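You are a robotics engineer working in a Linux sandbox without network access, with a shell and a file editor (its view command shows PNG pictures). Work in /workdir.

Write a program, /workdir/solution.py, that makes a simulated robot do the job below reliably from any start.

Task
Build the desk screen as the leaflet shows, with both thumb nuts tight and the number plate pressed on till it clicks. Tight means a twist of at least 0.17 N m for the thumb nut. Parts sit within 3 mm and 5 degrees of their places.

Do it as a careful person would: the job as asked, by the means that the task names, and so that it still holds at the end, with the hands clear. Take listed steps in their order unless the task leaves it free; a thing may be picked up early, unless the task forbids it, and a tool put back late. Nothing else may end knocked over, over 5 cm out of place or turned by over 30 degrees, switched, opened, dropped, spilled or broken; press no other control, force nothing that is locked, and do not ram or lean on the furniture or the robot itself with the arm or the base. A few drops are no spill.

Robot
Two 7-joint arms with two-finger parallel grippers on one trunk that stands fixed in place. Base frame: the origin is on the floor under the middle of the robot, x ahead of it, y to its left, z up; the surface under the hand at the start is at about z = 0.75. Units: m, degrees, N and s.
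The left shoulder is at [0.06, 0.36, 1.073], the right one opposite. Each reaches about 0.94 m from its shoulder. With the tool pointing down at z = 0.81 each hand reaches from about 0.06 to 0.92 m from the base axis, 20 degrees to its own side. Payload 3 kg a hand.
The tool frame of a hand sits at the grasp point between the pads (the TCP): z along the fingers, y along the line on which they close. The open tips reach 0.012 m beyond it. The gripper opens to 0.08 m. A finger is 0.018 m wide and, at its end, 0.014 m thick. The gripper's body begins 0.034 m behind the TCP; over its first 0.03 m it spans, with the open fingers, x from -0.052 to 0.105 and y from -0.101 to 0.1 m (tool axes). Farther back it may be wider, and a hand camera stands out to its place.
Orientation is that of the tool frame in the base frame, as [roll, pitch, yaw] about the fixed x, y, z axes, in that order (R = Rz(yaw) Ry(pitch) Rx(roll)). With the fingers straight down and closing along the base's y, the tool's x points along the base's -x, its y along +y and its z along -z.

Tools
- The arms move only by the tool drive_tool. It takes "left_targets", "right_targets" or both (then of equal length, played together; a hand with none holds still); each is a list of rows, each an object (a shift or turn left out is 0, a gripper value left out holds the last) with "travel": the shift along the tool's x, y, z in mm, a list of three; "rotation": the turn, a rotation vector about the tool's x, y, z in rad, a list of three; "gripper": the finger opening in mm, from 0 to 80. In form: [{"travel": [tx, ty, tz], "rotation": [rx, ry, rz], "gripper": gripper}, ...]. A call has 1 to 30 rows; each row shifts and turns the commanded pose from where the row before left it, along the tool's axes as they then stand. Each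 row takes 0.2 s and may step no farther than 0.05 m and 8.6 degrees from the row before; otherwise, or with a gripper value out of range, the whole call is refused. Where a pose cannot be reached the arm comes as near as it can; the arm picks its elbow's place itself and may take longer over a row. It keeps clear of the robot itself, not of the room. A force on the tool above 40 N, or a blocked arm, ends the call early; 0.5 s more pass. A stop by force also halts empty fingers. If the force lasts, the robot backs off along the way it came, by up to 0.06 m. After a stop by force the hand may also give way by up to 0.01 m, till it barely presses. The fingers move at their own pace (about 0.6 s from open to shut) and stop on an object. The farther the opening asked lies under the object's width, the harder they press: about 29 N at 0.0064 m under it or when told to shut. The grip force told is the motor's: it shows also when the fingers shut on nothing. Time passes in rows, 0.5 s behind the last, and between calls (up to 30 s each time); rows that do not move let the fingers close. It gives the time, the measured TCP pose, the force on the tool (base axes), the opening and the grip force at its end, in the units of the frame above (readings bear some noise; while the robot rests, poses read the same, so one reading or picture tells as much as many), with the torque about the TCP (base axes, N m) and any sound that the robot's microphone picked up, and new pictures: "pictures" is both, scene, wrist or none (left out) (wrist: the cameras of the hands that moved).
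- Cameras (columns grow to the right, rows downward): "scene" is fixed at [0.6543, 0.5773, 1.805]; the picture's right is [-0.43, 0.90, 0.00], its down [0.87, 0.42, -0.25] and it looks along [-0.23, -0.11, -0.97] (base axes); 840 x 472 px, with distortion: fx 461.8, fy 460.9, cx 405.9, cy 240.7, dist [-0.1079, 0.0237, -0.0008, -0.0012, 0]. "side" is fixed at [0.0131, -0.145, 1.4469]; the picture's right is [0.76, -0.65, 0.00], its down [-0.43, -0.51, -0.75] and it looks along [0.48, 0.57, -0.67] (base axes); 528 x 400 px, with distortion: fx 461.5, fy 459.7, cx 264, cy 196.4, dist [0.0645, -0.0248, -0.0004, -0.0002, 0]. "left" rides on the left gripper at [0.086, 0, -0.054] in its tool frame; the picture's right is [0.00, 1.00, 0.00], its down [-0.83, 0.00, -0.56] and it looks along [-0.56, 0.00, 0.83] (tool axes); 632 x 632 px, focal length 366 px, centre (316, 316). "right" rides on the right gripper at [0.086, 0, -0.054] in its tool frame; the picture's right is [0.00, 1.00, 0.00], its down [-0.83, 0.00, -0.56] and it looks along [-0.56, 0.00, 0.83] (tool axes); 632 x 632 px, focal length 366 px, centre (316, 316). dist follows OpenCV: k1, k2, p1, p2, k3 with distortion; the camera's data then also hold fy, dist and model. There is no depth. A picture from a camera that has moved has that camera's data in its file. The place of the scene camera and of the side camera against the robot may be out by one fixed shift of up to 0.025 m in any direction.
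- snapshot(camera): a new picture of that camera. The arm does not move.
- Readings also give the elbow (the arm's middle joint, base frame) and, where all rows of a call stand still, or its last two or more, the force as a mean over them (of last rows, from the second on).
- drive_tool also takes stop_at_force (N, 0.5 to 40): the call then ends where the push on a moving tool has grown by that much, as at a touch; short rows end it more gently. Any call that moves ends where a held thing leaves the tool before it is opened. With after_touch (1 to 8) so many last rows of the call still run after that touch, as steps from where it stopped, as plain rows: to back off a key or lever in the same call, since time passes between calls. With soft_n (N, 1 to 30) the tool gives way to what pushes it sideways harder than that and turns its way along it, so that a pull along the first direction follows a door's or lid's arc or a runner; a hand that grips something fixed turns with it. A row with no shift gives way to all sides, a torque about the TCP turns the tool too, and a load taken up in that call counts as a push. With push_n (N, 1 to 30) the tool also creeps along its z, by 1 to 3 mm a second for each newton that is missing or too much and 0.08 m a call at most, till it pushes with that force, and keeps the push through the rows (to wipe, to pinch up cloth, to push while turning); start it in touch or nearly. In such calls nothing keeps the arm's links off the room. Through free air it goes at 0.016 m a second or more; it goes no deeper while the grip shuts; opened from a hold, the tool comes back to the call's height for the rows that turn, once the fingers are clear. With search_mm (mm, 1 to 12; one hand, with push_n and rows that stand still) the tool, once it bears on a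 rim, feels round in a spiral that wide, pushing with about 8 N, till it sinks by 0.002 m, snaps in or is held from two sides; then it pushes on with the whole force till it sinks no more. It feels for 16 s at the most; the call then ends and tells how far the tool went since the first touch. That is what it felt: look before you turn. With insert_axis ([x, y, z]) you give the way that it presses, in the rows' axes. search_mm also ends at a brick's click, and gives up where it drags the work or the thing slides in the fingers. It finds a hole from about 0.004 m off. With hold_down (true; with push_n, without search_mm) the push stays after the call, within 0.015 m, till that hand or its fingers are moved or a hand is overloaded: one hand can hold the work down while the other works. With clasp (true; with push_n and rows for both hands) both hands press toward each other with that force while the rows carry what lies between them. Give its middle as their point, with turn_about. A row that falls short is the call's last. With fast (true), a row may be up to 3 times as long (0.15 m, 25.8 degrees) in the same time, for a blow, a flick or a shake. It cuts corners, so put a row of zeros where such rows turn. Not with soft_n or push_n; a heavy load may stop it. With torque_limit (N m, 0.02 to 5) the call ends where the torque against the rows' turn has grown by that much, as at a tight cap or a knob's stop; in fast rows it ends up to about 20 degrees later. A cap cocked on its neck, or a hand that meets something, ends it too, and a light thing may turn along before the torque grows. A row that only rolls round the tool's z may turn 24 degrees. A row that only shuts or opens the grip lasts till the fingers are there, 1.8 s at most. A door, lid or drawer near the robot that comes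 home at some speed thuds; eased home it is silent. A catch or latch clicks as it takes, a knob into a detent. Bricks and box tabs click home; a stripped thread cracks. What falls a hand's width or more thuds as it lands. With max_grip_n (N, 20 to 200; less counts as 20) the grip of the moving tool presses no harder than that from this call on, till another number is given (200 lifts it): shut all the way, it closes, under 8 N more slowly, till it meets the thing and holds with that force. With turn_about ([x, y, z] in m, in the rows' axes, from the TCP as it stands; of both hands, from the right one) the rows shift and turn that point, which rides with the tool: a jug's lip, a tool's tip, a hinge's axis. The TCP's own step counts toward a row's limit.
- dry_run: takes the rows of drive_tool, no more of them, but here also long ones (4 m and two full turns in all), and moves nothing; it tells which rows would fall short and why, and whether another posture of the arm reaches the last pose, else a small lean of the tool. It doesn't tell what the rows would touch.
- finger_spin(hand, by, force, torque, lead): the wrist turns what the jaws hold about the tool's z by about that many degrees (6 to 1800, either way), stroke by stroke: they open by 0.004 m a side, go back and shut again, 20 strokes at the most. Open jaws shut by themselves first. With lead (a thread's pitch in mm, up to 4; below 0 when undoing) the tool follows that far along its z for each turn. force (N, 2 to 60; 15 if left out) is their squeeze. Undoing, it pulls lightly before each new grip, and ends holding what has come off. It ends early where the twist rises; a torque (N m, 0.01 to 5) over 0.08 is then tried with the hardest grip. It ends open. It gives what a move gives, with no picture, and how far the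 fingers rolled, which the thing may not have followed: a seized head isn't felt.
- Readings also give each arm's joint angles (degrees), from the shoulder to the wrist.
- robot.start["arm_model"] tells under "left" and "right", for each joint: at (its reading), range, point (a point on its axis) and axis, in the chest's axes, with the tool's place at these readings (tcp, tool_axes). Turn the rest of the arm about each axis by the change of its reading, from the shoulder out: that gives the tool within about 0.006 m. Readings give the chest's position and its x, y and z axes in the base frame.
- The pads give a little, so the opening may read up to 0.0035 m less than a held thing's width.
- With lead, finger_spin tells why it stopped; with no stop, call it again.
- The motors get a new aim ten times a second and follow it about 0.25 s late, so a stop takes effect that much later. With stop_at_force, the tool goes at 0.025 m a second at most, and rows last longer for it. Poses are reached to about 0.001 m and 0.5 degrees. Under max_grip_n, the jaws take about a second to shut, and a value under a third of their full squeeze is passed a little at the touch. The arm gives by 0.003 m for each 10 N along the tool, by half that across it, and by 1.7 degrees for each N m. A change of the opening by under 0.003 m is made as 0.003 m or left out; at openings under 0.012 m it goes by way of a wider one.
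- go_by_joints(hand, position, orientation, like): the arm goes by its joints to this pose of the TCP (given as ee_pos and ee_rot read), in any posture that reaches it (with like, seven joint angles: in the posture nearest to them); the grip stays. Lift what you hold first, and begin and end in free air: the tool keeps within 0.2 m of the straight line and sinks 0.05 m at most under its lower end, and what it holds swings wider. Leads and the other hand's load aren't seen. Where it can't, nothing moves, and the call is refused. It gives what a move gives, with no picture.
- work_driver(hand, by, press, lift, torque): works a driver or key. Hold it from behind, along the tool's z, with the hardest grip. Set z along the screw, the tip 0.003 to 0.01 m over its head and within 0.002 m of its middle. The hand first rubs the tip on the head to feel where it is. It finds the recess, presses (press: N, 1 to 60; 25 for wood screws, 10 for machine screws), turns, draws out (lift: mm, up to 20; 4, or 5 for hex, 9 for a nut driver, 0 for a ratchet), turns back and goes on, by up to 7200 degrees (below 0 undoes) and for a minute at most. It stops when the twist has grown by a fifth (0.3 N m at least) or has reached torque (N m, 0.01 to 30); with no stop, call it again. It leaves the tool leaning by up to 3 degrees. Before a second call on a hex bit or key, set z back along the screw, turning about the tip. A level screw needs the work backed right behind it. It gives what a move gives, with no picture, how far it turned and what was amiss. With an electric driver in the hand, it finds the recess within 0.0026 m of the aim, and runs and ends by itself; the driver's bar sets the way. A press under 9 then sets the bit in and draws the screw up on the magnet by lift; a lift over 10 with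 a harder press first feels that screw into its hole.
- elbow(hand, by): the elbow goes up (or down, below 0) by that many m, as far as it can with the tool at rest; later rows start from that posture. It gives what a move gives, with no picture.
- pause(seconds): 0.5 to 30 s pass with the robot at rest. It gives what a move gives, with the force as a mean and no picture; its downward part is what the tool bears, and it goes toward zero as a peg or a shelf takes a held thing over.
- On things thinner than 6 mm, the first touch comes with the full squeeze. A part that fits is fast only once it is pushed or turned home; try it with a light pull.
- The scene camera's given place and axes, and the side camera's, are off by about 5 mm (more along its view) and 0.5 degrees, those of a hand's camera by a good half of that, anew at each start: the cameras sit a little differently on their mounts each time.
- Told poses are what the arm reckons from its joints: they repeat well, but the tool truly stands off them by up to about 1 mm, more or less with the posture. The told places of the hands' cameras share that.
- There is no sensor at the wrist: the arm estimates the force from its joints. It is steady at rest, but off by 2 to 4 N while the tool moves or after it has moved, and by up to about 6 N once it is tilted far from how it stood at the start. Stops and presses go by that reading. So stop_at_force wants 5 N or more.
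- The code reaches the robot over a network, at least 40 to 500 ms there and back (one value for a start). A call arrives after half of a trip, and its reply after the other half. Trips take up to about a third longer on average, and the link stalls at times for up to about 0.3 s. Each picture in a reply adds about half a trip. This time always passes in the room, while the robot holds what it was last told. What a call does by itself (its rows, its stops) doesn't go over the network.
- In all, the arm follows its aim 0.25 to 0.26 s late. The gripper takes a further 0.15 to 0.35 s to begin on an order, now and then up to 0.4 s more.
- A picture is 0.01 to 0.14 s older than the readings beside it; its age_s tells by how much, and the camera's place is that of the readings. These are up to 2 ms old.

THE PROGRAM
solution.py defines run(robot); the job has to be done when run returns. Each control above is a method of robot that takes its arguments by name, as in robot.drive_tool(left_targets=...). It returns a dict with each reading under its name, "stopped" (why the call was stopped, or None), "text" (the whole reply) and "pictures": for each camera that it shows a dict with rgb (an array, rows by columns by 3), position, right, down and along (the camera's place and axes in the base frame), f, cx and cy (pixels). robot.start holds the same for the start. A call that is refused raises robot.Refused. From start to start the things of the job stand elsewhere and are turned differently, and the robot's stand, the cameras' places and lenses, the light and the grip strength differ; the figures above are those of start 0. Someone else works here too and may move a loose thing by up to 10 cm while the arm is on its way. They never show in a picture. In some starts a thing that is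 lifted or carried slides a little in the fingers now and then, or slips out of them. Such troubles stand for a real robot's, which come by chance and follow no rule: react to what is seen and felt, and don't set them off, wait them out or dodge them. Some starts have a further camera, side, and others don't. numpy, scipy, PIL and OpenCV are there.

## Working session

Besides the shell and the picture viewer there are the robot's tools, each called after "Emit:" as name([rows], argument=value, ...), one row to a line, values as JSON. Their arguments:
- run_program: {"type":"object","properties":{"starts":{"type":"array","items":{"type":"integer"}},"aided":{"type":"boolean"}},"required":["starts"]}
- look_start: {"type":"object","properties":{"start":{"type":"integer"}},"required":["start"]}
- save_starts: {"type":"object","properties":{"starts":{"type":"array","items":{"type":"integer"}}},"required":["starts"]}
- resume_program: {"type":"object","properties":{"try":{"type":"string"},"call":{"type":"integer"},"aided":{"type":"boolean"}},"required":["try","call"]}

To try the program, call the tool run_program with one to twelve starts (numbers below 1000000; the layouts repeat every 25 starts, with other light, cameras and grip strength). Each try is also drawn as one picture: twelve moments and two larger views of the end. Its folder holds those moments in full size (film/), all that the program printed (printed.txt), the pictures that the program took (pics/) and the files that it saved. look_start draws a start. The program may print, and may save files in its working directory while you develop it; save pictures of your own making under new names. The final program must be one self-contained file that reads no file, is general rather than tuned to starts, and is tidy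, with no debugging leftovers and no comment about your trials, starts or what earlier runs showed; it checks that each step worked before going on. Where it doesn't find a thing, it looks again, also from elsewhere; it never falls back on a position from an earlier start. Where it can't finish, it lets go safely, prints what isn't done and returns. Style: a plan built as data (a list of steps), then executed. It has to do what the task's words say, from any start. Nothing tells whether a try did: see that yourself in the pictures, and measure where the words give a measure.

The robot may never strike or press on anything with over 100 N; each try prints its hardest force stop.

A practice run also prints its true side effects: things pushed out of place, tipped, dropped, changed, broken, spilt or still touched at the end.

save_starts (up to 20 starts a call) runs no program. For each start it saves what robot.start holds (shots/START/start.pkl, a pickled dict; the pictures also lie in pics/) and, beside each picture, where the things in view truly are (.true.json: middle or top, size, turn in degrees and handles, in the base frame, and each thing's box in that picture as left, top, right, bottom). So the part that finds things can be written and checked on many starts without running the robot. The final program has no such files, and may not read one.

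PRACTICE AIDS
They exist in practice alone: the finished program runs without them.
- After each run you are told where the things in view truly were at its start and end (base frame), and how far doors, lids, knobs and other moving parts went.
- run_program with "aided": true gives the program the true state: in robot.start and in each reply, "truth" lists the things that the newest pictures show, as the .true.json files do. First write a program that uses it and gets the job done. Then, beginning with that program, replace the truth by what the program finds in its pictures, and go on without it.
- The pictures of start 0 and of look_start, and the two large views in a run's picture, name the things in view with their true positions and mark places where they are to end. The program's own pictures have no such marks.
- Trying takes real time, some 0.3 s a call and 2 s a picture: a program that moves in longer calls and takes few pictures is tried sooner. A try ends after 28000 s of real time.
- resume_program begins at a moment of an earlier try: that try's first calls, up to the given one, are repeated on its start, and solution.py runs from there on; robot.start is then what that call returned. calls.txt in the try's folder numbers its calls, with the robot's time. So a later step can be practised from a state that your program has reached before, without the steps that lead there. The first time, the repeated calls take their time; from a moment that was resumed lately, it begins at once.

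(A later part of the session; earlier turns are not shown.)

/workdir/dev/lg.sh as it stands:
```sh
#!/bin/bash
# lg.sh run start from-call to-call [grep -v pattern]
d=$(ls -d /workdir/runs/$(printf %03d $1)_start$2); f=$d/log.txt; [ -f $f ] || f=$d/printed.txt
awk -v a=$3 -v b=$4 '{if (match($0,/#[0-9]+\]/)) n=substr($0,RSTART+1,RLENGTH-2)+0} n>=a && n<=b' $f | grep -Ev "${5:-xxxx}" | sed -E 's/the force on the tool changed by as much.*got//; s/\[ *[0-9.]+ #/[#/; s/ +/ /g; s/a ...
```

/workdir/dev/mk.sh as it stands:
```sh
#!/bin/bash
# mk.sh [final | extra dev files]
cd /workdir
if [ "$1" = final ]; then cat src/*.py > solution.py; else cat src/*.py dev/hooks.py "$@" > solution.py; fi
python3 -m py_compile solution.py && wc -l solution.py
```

Emit:
resume_program(try="021_start32", call=150, aided=true)

```text
start 32: the program ran to its end; ended at 740 s after 45 calls; force stops 0; side effects: none; picture: runs/022_start32/film.png
truly, at the start (base frame, m): screen foot middle [0.516, 0.427, 0.769], turned 35.0 degrees; grooved post middle [0.537, 0.148, 0.862], turned -74.0 degrees; grooved post middle [0.614, 0.17, 0.862], turned 16.0 degrees; pin board middle [0.488, 0.797, 0.804], turned 24.0 degrees; joining rail middle [0.53, 0.701, 0.782], turned 24.0 degrees; frosted pane middle [0.51, 0.747, 0.787], turned 24.0 degrees; top rail middle [0.535, 0.044, 0.777], turned 16.0 degrees; thumb nut middle [0.503, 0.083, 0.779], turned -74.0 degrees; thumb nut middle [0.59, 0.108, 0.78], turned -74.0 degrees; number plate middle [0.426, 0.117, 0.792], turned 16.0 degrees; fittings board middle [0.52, 0.097, 0.761], turned -74.0 degrees; panel stand middle [0.508, 0.752, 0.761], turned -66.0 degrees; screen leaflet middle [0.808, 0.638, 0.883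], turned -89.0 degrees
truly, at the end (base frame, m): screen foot middle [0.516, 0.427, 0.769], turned 35.0 degrees; grooved post middle [0.393, 0.341, 0.869], turned 34.0 degrees; grooved post middle [0.638, 0.514, 0.869], turned -145.0 degrees; pin board middle [0.516, 0.427, 0.838], turned 35.0 degrees; joining rail middle [0.516, 0.428, 0.893], turned 35.0 degrees; frosted pane middle [0.516, 0.428, 0.927], turned 35.0 degrees; top rail middle [0.515, 0.427, 0.963], turned 35.0 degrees; thumb nut middle [0.503, 0.083, 0.78], turned -74.0 degrees; thumb nut middle [0.39, 0.339, 0.975], turned 13.0 degrees; number plate middle [0.426, 0.117, 0.792], turned 16.0 degrees; fittings board middle [0.52, 0.097, 0.761], turned -74.0 degrees
While trying to screw the first thumb nut tight: the first thumb nut is not where it was
done
```

```bash
cd /workdir && W=200 dev/lg.sh 22 32 0 60 'weigh|locate'
```

```text
[#0] TRANSFER first thumb nut left 45 place [-154. 0. 218.] grip [ 0. 0. 16.] 0
[#0] calibrated left [ 0.51 1.46 -0.01 0.07 -0.22 0.09]
[#6] truth thumb nut [607. 160. 780.] -56.0 12
[#6] TROUBLE Trouble the first thumb nut is not where it was
While trying to screw the first thumb nut tight: the first thumb nut is not where it was
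[#7] TRANSFER first thumb nut left 45 place [-154. 0. 218.] grip [ 0. 0. 16.] 0
[#12] settle [ 0.28 -0.13 0.34]
[#13] feel False miss [ 0.18 -0.23 0.44 0.1 0.2 -0.18] F [-0.3 0.1 0.7] T [-0.11, -0.03, -0.03] q [ 65 46 -45 115 51 41 -12]
[#14] grip 0 24.9 33.2 [-0.4 -0.1 0.7]
[#15] truth thumb nut [607. 161. 804.] -56.0 12
[#15] feel False miss [ 0.28 0.37 -0.46 0.1 0.2 -0.18] F [-0.9 -0.2 -0.7] T [-0.06, 0.06, 0.04] q [ 68 44 -48 116 49 43 -12]
[dbg] lift first thumb nut -1.4
[#16] truth thumb nut [607. 161. 825.] -56.0 12
[#17] truth thumb nut [589. 108. 825.] -81.0 12
[#18] truth thumb nut [588. 108. 804.] -82.0 12
[#18] settle [-0.42 -0.08 0.04 -0.47 -0.18 0.08]
[#19] feel False miss [-0.57 -0.92 3.16 -0.18 -0.14 -0.27] F [-1.8 -0.7 5.4] T [-0.02, 0.1, 0.05] q [ 67 44 -41 115 46 39 -30]
[#20] truth thumb nut [586. 108. 780.] -82.0 0
[#20] grip 38 38.6 0.0 [ 0.5 -0.9 -0.3]
[#21] TRANSFER first thumb nut left 45 place [-154. 0. 218.] grip [ 0. 0. 16.] 0
[#26] settle [-0.15 -0.3 0.04]
[#27] feel False miss [ 0.25 0.3 0.44 -0.26 -0.1 -0.07] F [-1. -1.5 0.5] T [0.19, -0.04, 0.01] q [ 67 43 -40 116 46 38 -28]
[#28] grip 0 24.1 33.6 [-1.1 0.3 0.3]
[#29] feel False miss [ 0.45 -0. -0.06 -0.22 -0.01 -0.17] F [-1.5 -2. -0.5] T [0.13, -0.22, 0.0] q [ 68 40 -43 117 43 40 -27]
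[dbg] lift first thumb nut 0.1
[#30] truth thumb nut [586. 108. 824.] -82.0 0
[#31] truth thumb nut [ 393. 333. 1006.] 31.0 0
[#32] truth thumb nut [ 389. 338. 1006.] 33.0 0
[dbg] nut slid 0.62 [0. 0. 0.]
[#33] truth thumb nut [389. 338. 989.] 33.0 0
[#34] settle [-0.1 -0.33 0.35]
[#35] TEXT stopped in row 7 (left hand): ('l', ([389.8, 339.1, 990.3]), ([-0.1, -1.4, 0.9]))
[#35] truth thumb nut [390. 338. 981.] 33.0 0
[#35] feel True miss [ 0.27 -0.59 5.55 0.1 -0.1 0.11] F [-0.1 -1.4 0.9] T [0.12, 0.04, 0.08] q [ 132 52 -126 160 45 65 60]
[dbg] nut height 5.55457752593054
[#36] twist (270,) {'push_n': 4} None -178.7 [ 165 35 -160 163 15 51 -186]
[dbg] nut sank 0.4999999999998863
[#37] TEXT fingers rolled: 720.0 | strokes: 5
[#38] TEXT fingers rolled: 720.0 | strokes: 5
[#38] truth thumb nut [390. 339. 977.] 121.0 0
[#39] TEXT fingers rolled: 493.0 | strokes: 5 | stopped: the twist at the wrist rose to the torque asked for
[#40] grip 0 23.400000000000002 33.7 [-0.3 -1.5 -0.3]
[#41] TEXT stopped in row 3 (left hand): the torque grew by the amount asked; the commanded pose is now the measured one
[#41] twist (24, 1.5) {'torque_limit': 0.32} stopped in row 3 (left hand): the torque grew by the amount asked; the -98.2 [ 127 57 -122 160 50 68 -133]
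[#42] grip 38 38.4 0.2 [ 0.1 -2. -0.7]
[dbg] nut [389.61 339.04 968.35]
[#44] STEP screw the first thumb nut tight True 1
done
```

```bash
cd /workdir && dev/mk.sh && rm -rf dev/src_v3 && cp -r src dev/src_v3
```

```text
1813 solution.py
```

Emit:
run_program(starts=[15,16,17,18,19,20,21,22,23,24])

```text
start 15: the program ran to its end; ended at 1142 s after 250 calls; force stops 0; side effects: none; picture: runs/023_start15/film.png
truly, at the start (base frame, m): screen foot middle [0.61, 0.066, 0.769], turned 122.0 degrees; grooved post middle [0.69, -0.215, 0.862], turned -103.0 degrees; grooved post middle [0.769, -0.232, 0.862], turned -13.0 degrees; pin board middle [0.619, 0.423, 0.804], turned 6.0 degrees; joining rail middle [0.63, 0.318, 0.782], turned 6.0 degrees; frosted pane middle [0.624, 0.368, 0.787], turned 6.0 degrees; top rail middle [0.639, -0.306, 0.777], turned -13.0 degrees; thumb nut middle [0.63, -0.255, 0.779], turned -103.0 degrees; thumb nut middle [0.718, -0.275, 0.78], turned -103.0 degrees; number plate middle [0.578, -0.19, 0.792], turned -13.0 degrees; fittings board middle [0.651, -0.252, 0.761], turned -103.0 degrees; panel stand middle [0.624, 0.373, 0.761], turned -84.0 degrees
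truly, at the end (base frame, m): screen foot middle [0.61, 0.066, 0.769], turned 122.0 degrees; grooved post middle [0.53, 0.193, 0.869], turned -59.0 degrees; grooved post middle [0.69, -0.062, 0.869], turned 122.0 degrees; pin board middle [0.61, 0.065, 0.838], turned -58.0 degrees; joining rail middle [0.61, 0.066, 0.893], turned -58.0 degrees; frosted pane middle [0.61, 0.066, 0.927], turned -58.0 degrees; top rail middle [0.61, 0.066, 0.963], turned 122.0 degrees; thumb nut middle [0.692, -0.065, 0.975], turned 147.0 degrees; thumb nut middle [0.528, 0.196, 0.975], turned 92.0 degrees; number plate middle [0.61, 0.066, 0.988], turned 122.0 degrees
truly, parts that move: light switch rocker turns from -7 (shut) to 7 (open) degrees: 7 at the start, 7 to 7 on the way, 7 at the end
The desk screen is built.

start 16: the program ran to its end; ended at 1069 s after 242 calls; force stops 0; side effects: none; picture: runs/023_start16/film.png
truly, at the start (base frame, m): screen foot middle [0.555, 0.062, 0.769], turned 86.0 degrees; grooved post middle [0.588, -0.224, 0.862], turned -101.0 degrees; grooved post middle [0.667, -0.239, 0.862], turned -11.0 degrees; pin board middle [0.49, 0.418, 0.804], turned 10.0 degrees; joining rail middle [0.509, 0.315, 0.782], turned 10.0 degrees; frosted pane middle [0.5, 0.364, 0.787], turned 10.0 degrees; top rail middle [0.54, -0.317, 0.777], turned -11.0 degrees; thumb nut middle [0.529, -0.267, 0.779], turned -101.0 degrees; thumb nut middle [0.618, -0.284, 0.78], turned -101.0 degrees; number plate middle [0.476, -0.202, 0.792], turned -11.0 degrees; fittings board middle [0.55, -0.263, 0.761], turned -101.0 degrees; panel stand middle [0.499, 0.369, 0.761], turned -80.0 degrees; screen leaflet middle [0.804, 0.225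, 0.883], turned -88.0 degrees; light switch rocker middle [0.935, -0.25, 1.193], turned to 7.0 degrees (shut -7.0, open 7.0)
truly, at the end (base frame, m): screen foot middle [0.556, 0.061, 0.769], turned 110.0 degrees; grooved post middle [0.503, 0.202, 0.869], turned -71.0 degrees; grooved post middle [0.608, -0.079, 0.869], turned 110.0 degrees; pin board middle [0.556, 0.061, 0.838], turned -69.0 degrees; joining rail middle [0.556, 0.061, 0.893], turned -69.0 degrees; frosted pane middle [0.556, 0.061, 0.927], turned -69.0 degrees; top rail middle [0.555, 0.062, 0.963], turned 111.0 degrees; thumb nut middle [0.502, 0.206, 0.975], turned 83.0 degrees; thumb nut middle [0.61, -0.083, 0.975], turned 160.0 degrees; number plate middle [0.555, 0.062, 0.988], turned -69.0 degrees; panel stand middle [0.499, 0.369, 0.761], turned -80.0 degrees
truly, parts that move: light switch rocker turns from -7 (shut) to 7 (open) degrees: 7 at the start, 7 to 7 on the way, 7 at the end
The desk screen is built.

start 17: the program ran to its end; ended at 332 s after 95 calls; force stops 0; side effects: none; picture: runs/023_start17/film.png
truly, at the start (base frame, m): screen foot middle [0.445, 0.424, 0.769], turned -74.0 degrees; grooved post middle [0.575, 0.124, 0.862], turned -89.0 degrees; grooved post middle [0.655, 0.125, 0.862], turned 1.0 degrees; pin board middle [0.51, 0.798, 0.804], turned 1.0 degrees; joining rail middle [0.512, 0.693, 0.782], turned 1.0 degrees; frosted pane middle [0.511, 0.743, 0.787], turned 1.0 degrees; top rail middle [0.546, 0.024, 0.777], turned 1.0 degrees; thumb nut middle [0.525, 0.07, 0.779], turned -89.0 degrees; thumb nut middle [0.615, 0.071, 0.78], turned -89.0 degrees; number plate middle [0.46, 0.122, 0.792], turned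 1.0 degrees; fittings board middle [0.545, 0.079, 0.761], turned -89.0 degrees
truly, at the end (base frame, m): screen foot middle [0.446, 0.425, 0.769], turned -98.0 degrees; grooved post middle [0.465, 0.574, 0.869], turned -97.0 degrees; grooved post middle [0.426, 0.276, 0.869], turned 82.0 degrees; pin board middle [0.445, 0.425, 0.838], turned 82.0 degrees; joining rail middle [0.512, 0.693, 0.782], turned 1.0 degrees; frosted pane middle [0.511, 0.743, 0.787], turned 1.0 degrees; top rail middle [0.546, 0.024, 0.777], turned 1.0 degrees; thumb nut middle [0.525, 0.07, 0.779], turned -89.0 degrees; thumb nut middle [0.615, 0.071, 0.78], turned -89.0 degrees; number plate middle [0.46, 0.122, 0.792], turned 1.0 degrees
While trying to slide the joining rail onto the pin board: neither hand can get at the joining rail
While trying to slide the joining rail onto the pin board: neither hand can get at the joining rail
While trying to slide the joining rail onto the pin board: neither hand can get at the joining rail
While trying to slide the joining rail onto the pin board: neither hand can get at the joining rail
While trying to slide the joining rail onto the pin board: neither hand can get at the joining rail
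While trying to slide the joining rail onto the pin board: neither hand can get at the joining rail
Not done: slide the joining rail onto the pin board; slide the frosted pane into the joining rail; lay the top rail over the studs; screw the first thumb nut tight; screw the second thumb nut tight; press the number plate on till it clicks

start 18: the program ran to its end; ended at 939 s after 201 calls; force stops 0; side effects: none; picture: runs/023_start18/film.png
truly, at the start (base frame, m): screen foot middle [0.528, -0.06, 0.769], turned -3.0 degrees; grooved post middle [0.54, -0.166, 0.862], turned -89.0 degrees; grooved post middle [0.62, -0.165, 0.862], turned 1.0 degrees; pin board middle [0.516, 0.437, 0.804], turned 17.0 degrees; joining rail middle [0.547, 0.337, 0.782], turned 17.0 degrees; frosted pane middle [0.532, 0.385, 0.787], turned 17.0 degrees; top rail middle [0.511, -0.266, 0.777], turned 1.0 degrees; thumb nut middle [0.491, -0.22, 0.779], turned -89.0 degrees; thumb nut middle [0.581, -0.218, 0.78], turned -89.0 degrees; number plate middle [0.425, -0.168, 0.792], turned 1.0 degrees; fittings board middle [0.511, -0.211, 0.761], turned -89.0 degrees; screen leaflet middle [0.825, 0.33, 0.883], turned -90.0 degrees; panel stand middle [0.531, 0.389, 0.761], turned -73.0 degrees; light switch rocker middle [0.935, -0.25, 1.193], turned to 7.0 degrees (shut -7.0, open 7.0)
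truly, at the end (base frame, m): screen foot middle [0.528, -0.06, 0.769], turned -3.0 degrees; grooved post middle [0.678, -0.067, 0.87], turned 176.0 degrees; grooved post middle [0.379, -0.054, 0.87], turned -3.0 degrees; pin board middle [0.528, -0.06, 0.838], turned -2.0 degrees; joining rail middle [0.528, -0.06, 0.893], turned -3.0 degrees; frosted pane middle [0.528, -0.06, 0.927], turned -2.0 degrees; top rail middle [0.528, -0.059, 0.963], turned -2.0 degrees; thumb nut middle [0.682, -0.067, 0.975], turned 160.0 degrees; thumb nut middle [0.375, -0.053, 0.975], turned 123.0 degrees; number plate middle [0.425, -0.168, 0.792], turned 1.0 degrees; panel stand middle [0.531, 0.389, 0.761], turned -73.0 degrees
truly, parts that move: light switch rocker turns from -7 (shut) to 7 (open) degrees: 7 at the start, 7 to 7 on the way, 7 at the end
While trying to press the number plate on till it clicks: neither hand can get at the number plate
While trying to press the number plate on till it clicks: neither hand can get at the number plate
While trying to press the number plate on till it clicks: neither hand can get at the number plate
While trying to press the number plate on till it clicks: neither hand can get at the number plate
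While trying to press the number plate on till it clicks: neither hand can get at the number plate
While trying to press the number plate on till it clicks: neither hand can get at the number plate
Not done: press the number plate on till it clicks

start 19: the program ran to its end; ended at 1007 s after 238 calls; force stops 0; side effects: none; picture: runs/023_start19/film.png
truly, at the start (base frame, m): screen foot middle [0.467, 0.441, 0.769], turned 178.0 degrees; grooved post middle [0.584, 0.185, 0.862], turned -86.0 degrees; grooved post middle [0.663, 0.191, 0.862], turned 4.0 degrees; pin board middle [0.484, 0.815, 0.804], turned 1.0 degrees; joining rail middle [0.486, 0.711, 0.782], turned 1.0 degrees; frosted pane middle [0.485, 0.76, 0.787], turned 1.0 degrees; top rail middle [0.561, 0.083, 0.777], turned 4.0 degrees; thumb nut middle [0.538, 0.129, 0.779], turned -86.0 degrees; thumb nut middle [0.627, 0.135, 0.78], turned -86.0 degrees; number plate middle [0.469, 0.177, 0.792], turned 4.0 degrees; fittings board middle [0.557, 0.138, 0.761], turned -86.0 degrees
truly, at the end (base frame, m): screen foot middle [0.497, 0.442, 0.769], turned 178.0 degrees; grooved post middle [0.348, 0.447, 0.869], turned -3.0 degrees; grooved post middle [0.647, 0.438, 0.869], turned 177.0 degrees; pin board middle [0.497, 0.442, 0.838], turned -2.0 degrees; joining rail middle [0.497, 0.442, 0.893], turned -2.0 degrees; frosted pane middle [0.497, 0.442, 0.927], turned -2.0 degrees; top rail middle [0.498, 0.443, 0.963], turned -2.0 degrees; thumb nut middle [0.651, 0.438, 0.975], turned 83.0 degrees; thumb nut middle [0.344, 0.447, 0.975], turned 4.0 degrees; number plate middle [0.498, 0.443, 0.988], turned -2.0 degrees
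The desk screen is built.

start 20: the program ran to its end; ended at 1064 s after 234 calls; force stops 0; side effects: none; picture: runs/023_start20/film.png
truly, at the start (base frame, m): screen foot middle [0.601, 0.411, 0.769], turned -106.0 degrees; grooved post middle [0.617, 0.135, 0.862], turned -94.0 degrees; grooved post middle [0.697, 0.129, 0.862], turned -4.0 degrees; pin board middle [0.486, 0.768, 0.804], turned 0.0 degrees; joining rail middle [0.486, 0.663, 0.782], turned 0.0 degrees; frosted pane middle [0.486, 0.713, 0.787], turned 0.0 degrees; top rail middle [0.58, 0.037, 0.777], turned -4.0 degrees; thumb nut middle [0.563, 0.086, 0.779], turned -94.0 degrees; thumb nut middle [0.653, 0.079, 0.78], turned -94.0 degrees; number plate middle [0.502, 0.143, 0.792], turned -4.0 degrees; fittings board middle [0.584, 0.092, 0.761], turned -94.0 degrees; panel stand middle [0.486, 0.718, 0.761], turned -90.0 degrees; light switch rocker middle [0.934, 0.1, 1.193], turned to 7.0 degrees (shut -7.0, open 7.0)
truly, at the end (base frame, m): screen foot middle [0.601, 0.411, 0.769], turned -106.0 degrees; grooved post middle [0.559, 0.267, 0.87], turned 73.0 degrees; grooved post middle [0.643, 0.555, 0.87], turned -107.0 degrees; pin board middle [0.601, 0.411, 0.838], turned 74.0 degrees; joining rail middle [0.601, 0.411, 0.893], turned 74.0 degrees; frosted pane middle [0.601, 0.411, 0.927], turned 74.0 degrees; top rail middle [0.601, 0.412, 0.963], turned 74.0 degrees; thumb nut middle [0.644, 0.559, 0.975], turned -43.0 degrees; thumb nut middle [0.559, 0.263, 0.975], turned 62.0 degrees; number plate middle [0.601, 0.412, 0.988], turned 74.0 degrees
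truly, parts that move: light switch rocker turns from -7 (shut) to 7 (open) degrees: 7 at the start, 7 to 7 on the way, 7 at the end
The desk screen is built.

start 21: the program ran to its end; ended at 1081 s after 253 calls; force stops 0; side effects: none; picture: runs/023_start21/film.png
truly, at the start (base frame, m): screen foot middle [0.526, 0.354, 0.769], turned 173.0 degrees; grooved post middle [0.602, 0.142, 0.862], turned -112.0 degrees; grooved post middle [0.676, 0.112, 0.862], turned -22.0 degrees; pin board middle [0.498, 0.804, 0.804], turned -23.0 degrees; joining rail middle [0.457, 0.707, 0.782], turned -23.0 degrees; frosted pane middle [0.477, 0.754, 0.787], turned -23.0 degrees; top rail middle [0.536, 0.061, 0.777], turned -22.0 degrees; thumb nut middle [0.535, 0.112, 0.779], turned -112.0 degrees; thumb nut middle [0.618, 0.078, 0.78], turned -112.0 degrees; number plate middle [0.495, 0.186, 0.792], turned -22.0 degrees; fittings board middle [0.557, 0.112, 0.761], turned -112.0 degrees; panel stand middle [0.479, 0.758, 0.761], turned -113.0 degrees
truly, at the end (base frame, m): screen foot middle [0.526, 0.354, 0.769], turned 173.0 degrees; grooved post middle [0.675, 0.336, 0.869], turned 172.0 degrees; pin board middle [0.526, 0.354, 0.838], turned -7.0 degrees; joining rail middle [0.526, 0.354, 0.893], turned -7.0 degrees; frosted pane middle [0.526, 0.354, 0.927], turned -7.0 degrees; top rail middle [0.526, 0.354, 0.963], turned -7.0 degrees; thumb nut middle [0.679, 0.336, 0.975], turned 69.0 degrees; thumb nut middle [0.373, 0.373, 0.975], turned -21.0 degrees; number plate middle [0.526, 0.354, 0.988], turned -7.0 degrees
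While trying to slide the frosted pane into the joining rail: the frosted pane slid in the fingers
The desk screen is built.

start 22: the program ran to its end; ended at 1016 s after 234 calls; force stops 0; side effects: none; picture: runs/023_start22/film.png
truly, at the start (base frame, m): screen foot middle [0.464, 0.438, 0.769], turned -27.0 degrees; grooved post middle [0.592, 0.23, 0.862], turned -76.0 degrees; grooved post middle [0.669, 0.249, 0.862], turned 14.0 degrees; pin board middle [0.497, 0.761, 0.804], turned -10.0 degrees; joining rail middle [0.478, 0.657, 0.782], turned -10.0 degrees; frosted pane middle [0.487, 0.706, 0.787], turned -10.0 degrees; top rail middle [0.586, 0.126, 0.777], turned 14.0 degrees; thumb nut middle [0.555, 0.167, 0.779], turned -76.0 degrees; thumb nut middle [0.643, 0.188, 0.78], turned -76.0 degrees; number plate middle [0.48, 0.203, 0.792], turned 14.0 degrees; light switch rocker middle [0.884, 0.15, 1.193], turned to 7.0 degrees (shut -7.0, open 7.0); fittings board middle [0.573, 0.179, 0.761], turned -76.0 degrees; panel stand middle [0.488, 0.711, 0.761], turned -100.0 degrees
truly, at the end (base frame, m): screen foot middle [0.494, 0.439, 0.769], turned -3.0 degrees; grooved post middle [0.344, 0.446, 0.87], turned -4.0 degrees; grooved post middle [0.643, 0.431, 0.87], turned 176.0 degrees; pin board middle [0.494, 0.439, 0.838], turned -3.0 degrees; joining rail middle [0.494, 0.439, 0.893], turned -3.0 degrees; frosted pane middle [0.494, 0.439, 0.927], turned -3.0 degrees; top rail middle [0.494, 0.439, 0.963], turned -3.0 degrees; thumb nut middle [0.647, 0.43, 0.975], turned 101.0 degrees; thumb nut middle [0.34, 0.447, 0.975], turned 0.0 degrees; number plate middle [0.494, 0.439, 0.988], turned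 -3.0 degrees
truly, parts that move: light switch rocker turns from -7 (shut) to 7 (open) degrees: 7 at the start, 7 to 7 on the way, 7 at the end
The desk screen is built.

start 23: the program ran to its end; ended at 1009 s after 231 calls; force stops 0; side effects: none; picture: runs/023_start23/film.png
truly, at the start (base frame, m): screen foot middle [0.507, -0.009, 0.769], turned 6.0 degrees; grooved post middle [0.635, -0.182, 0.862], turned -80.0 degrees; grooved post middle [0.714, -0.167, 0.862], turned 10.0 degrees; pin board middle [0.498, 0.448, 0.804], turned 11.0 degrees; joining rail middle [0.518, 0.345, 0.782], turned 11.0 degrees; frosted pane middle [0.508, 0.394, 0.787], turned 11.0 degrees; top rail middle [0.623, -0.285, 0.777], turned 10.0 degrees; thumb nut middle [0.595, -0.243, 0.779], turned -80.0 degrees; thumb nut middle [0.684, -0.227, 0.78], turned -80.0 degrees; number plate middle [0.522, -0.202, 0.792], turned 10.0 degrees; screen leaflet middle [0.812, 0.327, 0.883], turned -88.0 degrees; panel stand middle [0.507, 0.398, 0.761], turned -79.0 degrees; fittings board middle [0.614, -0.231, 0.761], turned -80.0 degrees; light switch rocker middle [0.935, -0.25, 1.193], turned to 7.0 degrees (shut -7.0, open 7.0)
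truly, at the end (base frame, m): screen foot middle [0.507, -0.009, 0.769], turned 6.0 degrees; grooved post middle [0.656, 0.008, 0.869], turned -175.0 degrees; grooved post middle [0.358, -0.026, 0.869], turned 5.0 degrees; pin board middle [0.507, -0.009, 0.838], turned 7.0 degrees; joining rail middle [0.507, -0.009, 0.893], turned 6.0 degrees; frosted pane middle [0.507, -0.009, 0.927], turned 6.0 degrees; top rail middle [0.508, -0.008, 0.963], turned 7.0 degrees; thumb nut middle [0.66, 0.008, 0.975], turned 176.0 degrees; thumb nut middle [0.354, -0.026, 0.975], turned 122.0 degrees; number plate middle [0.508, -0.008, 0.988], turned 7.0 degrees; panel stand middle [0.507, 0.399, 0.761], turned -79.0 degrees
truly, parts that move: light switch rocker turns from -7 (shut) to 7 (open) degrees: 7 at the start, 7 to 7 on the way, 7 at the end
The desk screen is built.

start 24: the program ran to its end; ended at 1204 s after 282 calls; force stops 0; side effects: none; picture: runs/023_start24/film.png
truly, at the start (base frame, m): screen foot middle [0.721, 0.033, 0.769], turned 160.0 degrees; grooved post middle [0.649, -0.144, 0.862], turned -82.0 degrees; grooved post middle [0.728, -0.133, 0.862], turned 8.0 degrees; pin board middle [0.586, 0.449, 0.804], turned -4.0 degrees; joining rail middle [0.579, 0.344, 0.782], turned -4.0 degrees; frosted pane middle [0.583, 0.394, 0.787], turned -4.0 degrees; top rail middle [0.633, -0.247, 0.777], turned 8.0 degrees; thumb nut middle [0.607, -0.203, 0.779], turned -82.0 degrees; thumb nut middle [0.696, -0.191, 0.78], turned -82.0 degrees; number plate middle [0.535, -0.16, 0.792], turned 8.0 degrees; panel stand middle [0.583, 0.399, 0.761], turned -94.0 degrees; fittings board middle [0.626, -0.193, 0.761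], turned -82.0 degrees; screen leaflet middle [0.875, 0.38, 0.883], turned -90.0 degrees; light switch rocker middle [0.985, -0.2, 1.193], turned to 7.0 degrees (shut -7.0, open 7.0)
truly, at the end (base frame, m): screen foot middle [0.615, 0.078, 0.769], turned 142.0 degrees; grooved post middle [0.734, -0.014, 0.869], turned 141.0 degrees; grooved post middle [0.497, 0.171, 0.869], turned -39.0 degrees; pin board middle [0.616, 0.078, 0.838], turned -38.0 degrees; joining rail middle [0.616, 0.078, 0.893], turned -38.0 degrees; frosted pane middle [0.616, 0.078, 0.927], turned -38.0 degrees; top rail middle [0.615, 0.079, 0.963], turned -38.0 degrees; thumb nut middle [0.737, -0.017, 0.975], turned 165.0 degrees; thumb nut middle [0.494, 0.173, 0.975], turned 104.0 degrees; number plate middle [0.615, 0.079, 0.988], turned -38.0 degrees
truly, parts that move: light switch rocker turns from -7 (shut) to 7 (open) degrees: 7 at the start, 7 to 7 on the way, 7 at the end
While trying to slide the pin board into the grooves: the pin board slid in the fingers
While trying to screw the first thumb nut tight: the first thumb nut has to be taken anew
The desk screen is built.
```

View /workdir/runs/023_start17/film.png

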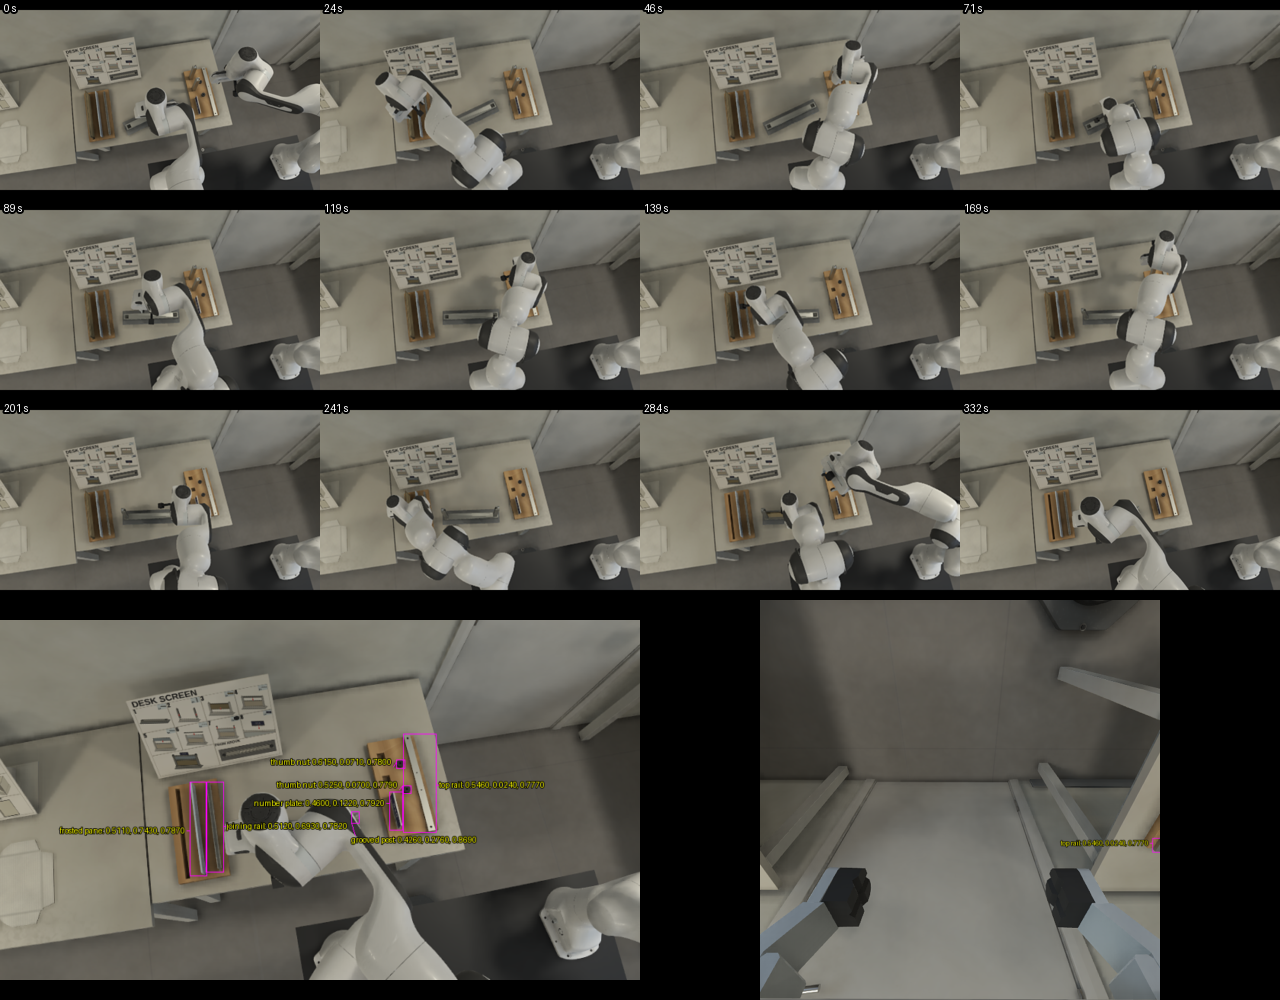

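View /workdir/runs/023_start18/film.png

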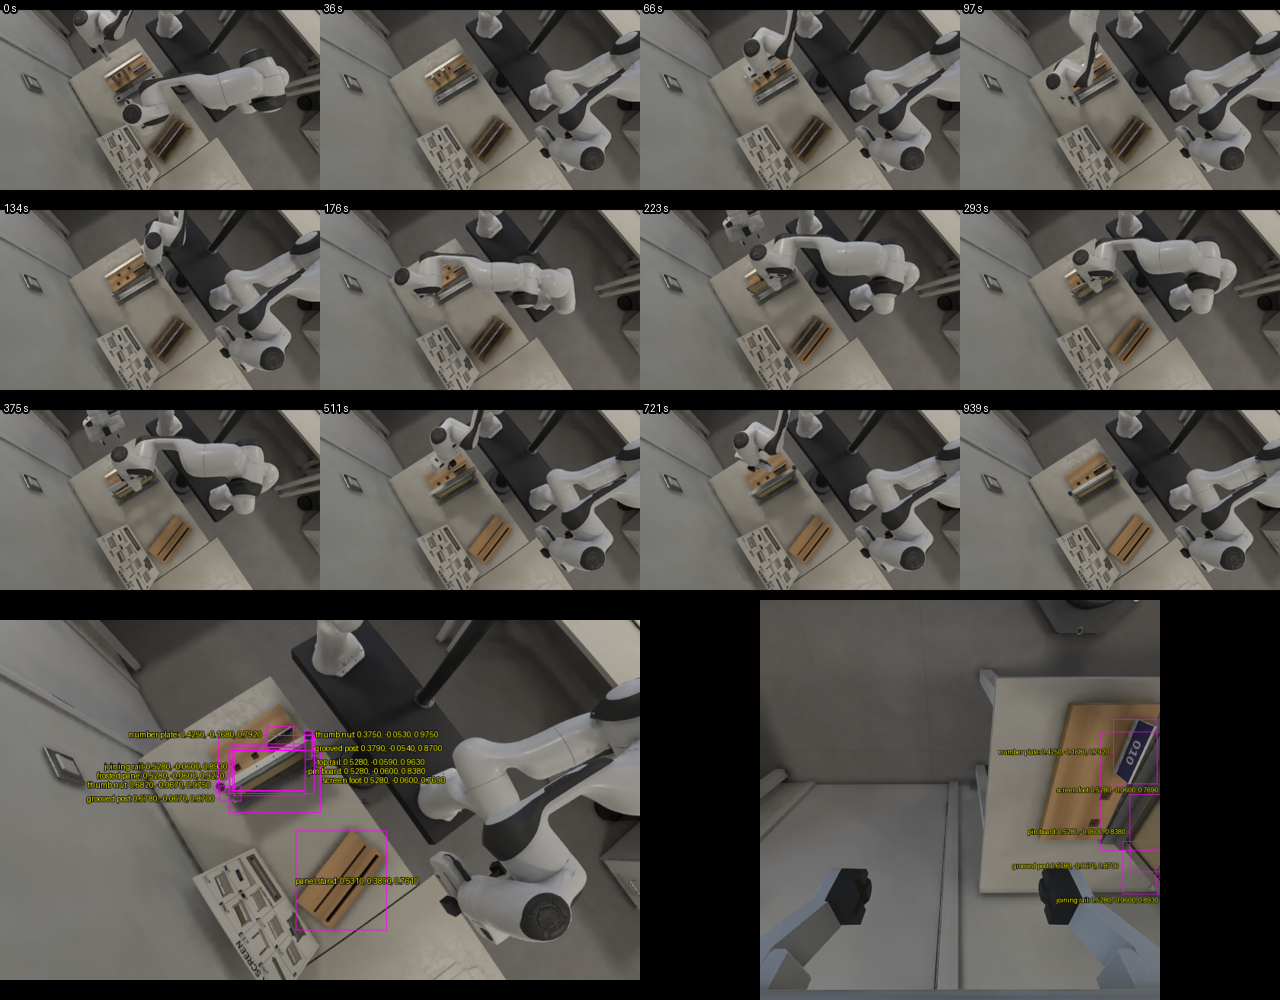

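```bash
cd /workdir; cat dev/plan.py; ls shots
```

```text
import sys,pickle,json,time,glob
for f in 'a_geom b_shape c_kit d_vision e_arm f_cell g_places'.split(): exec(open(f'/workdir/src/{f}.py').read())
np.set_printoptions(precision=1,suppress=True,linewidth=200)
def mkcell(s):
    class R: start=pickle.load(open(f'/workdir/shots/{s}/start.pkl','rb'))
    cell=Cell(R)
    T={}
    for f in glob.glob(f'/workdir/shots/{s}/pics/*.true.json'):
        for o in json.load(open(f))['things']: T[o['name']]=o
    c=lambda n:np.array(T[n]['centre'][:2])*1000
    cell.lay_out(cell.boards[0],flat(*c('fittings board'),TABLE,T['top rail']['yaw']))
    n=[n for n in ('pin board','joining rail','frosted pane') if n in T][0]
    cell.lay_out(cell.boards[1],flat(*c(n),TABLE,T[n]['yaw'])@flat(*-cell.parts[n].home.p[:2],0))
    cell.foot.pose=flat(*c('screen foot'),TABLE,T['screen foot']['yaw'])
    for a in cell.arms.values(): a.aim=a.parking
    return cell,T
if __name__=='__main__':
  for s in map(int,sys.argv[1:]):
    cell,T=mkcell(s)
    def row(pose):
        out=[]
        for p in cell.parts.values():
            if p.place is None or p.name.startswith('second'): continue
            ts=[transfers(cell,p,[pl],pose)[0] for pl in p.places]
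            if len(cell.like(p.shape))==1: ts=[max(ts,key=lambda t:t.merit)]
            out.append('/'.join(f'{t.arm.hand[0]}{t.ease:.0f}' for t in ts))
        return ' '.join(out)
    t=time.time(); tr=best_foot_shift(cell); best=tr.place if tr else cell.foot.pose; t=time.time()-t
    print(s,cell.foot.pose.p[:2],round(cell.foot.pose.yaw),row(cell.foot.pose),f'{t:.1f}s')
    if np.abs(best.minus(cell.foot.pose)).max()>1: print('    ->',best.minus(cell.foot.pose)[[0,1,5]],row(best),tr.arm.hand,round(tr.ease),'pitch',round(180-tr.grip.tilt), [round(tr.arm.room(p@tr.grip,50,ignore=[cell.foot])) for p in (cell.foot.pose,best)])
    cell.foot.pose=best; out=[]
    for p in cell.parts.values():
        if p.place is None: continue
        try: t=best_transfer(cell,p)
        except Trouble as e: out.append('NONE '+p.name); continue
        t0=transfers(cell,p,open_places(cell,p))[0]
        lr=lambda t: min(q.shape.distance(q.pose.inv(t.arm.limb(p.pose@t.grip))) for q in cell.standing() if q is not p)-62
        out.append(f'{p.name[:3]}:{t.arm.hand[0]}{t.ease:.0f} L{lr(t):.0f}'+('' if t.merit==t0.merit else f'(first L{lr(t0):.0f} e{t0.ease:.0f})'))
        p.pose=best@t.place; p.fitted=True
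    print('      ',' '.join(out))
0
1
10
11
12
13
14
2
3
4
5
6
7
8
9
```

Emit:
save_starts(starts=[15,16,17,18,19,20,21,22,23,24])

```text
shots/15: start.pkl, pics/000_scene.true.json, pics/000_right.true.json, pics/000_left.true.json, pics/000_side.true.json
shots/16: start.pkl, pics/000_scene.true.json, pics/000_right.true.json, pics/000_left.true.json, pics/000_side.true.json
shots/17: start.pkl, pics/000_scene.true.json, pics/000_right.true.json, pics/000_left.true.json, pics/000_side.true.json
shots/18: start.pkl, pics/000_scene.true.json, pics/000_right.true.json, pics/000_left.true.json, pics/000_side.true.json
shots/19: start.pkl, pics/000_scene.true.json, pics/000_right.true.json, pics/000_left.true.json, pics/000_side.true.json
shots/20: start.pkl, pics/000_scene.true.json, pics/000_right.true.json, pics/000_left.true.json, pics/000_side.true.json
shots/21: start.pkl, pics/000_scene.true.json, pics/000_right.true.json, pics/000_left.true.json, pics/000_side.true.json
shots/22: start.pkl, pics/000_scene.true.json, pics/000_right.true.json, pics/000_left.true.json, pics/000_side.true.json
shots/23: start.pkl, pics/000_scene.true.json, pics/000_right.true.json, pics/000_left.true.json, pics/000_side.true.json
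shots/24: start.pkl, pics/000_scene.true.json, pics/000_right.true.json, pics/000_left.true.json, pics/000_side.true.json
```

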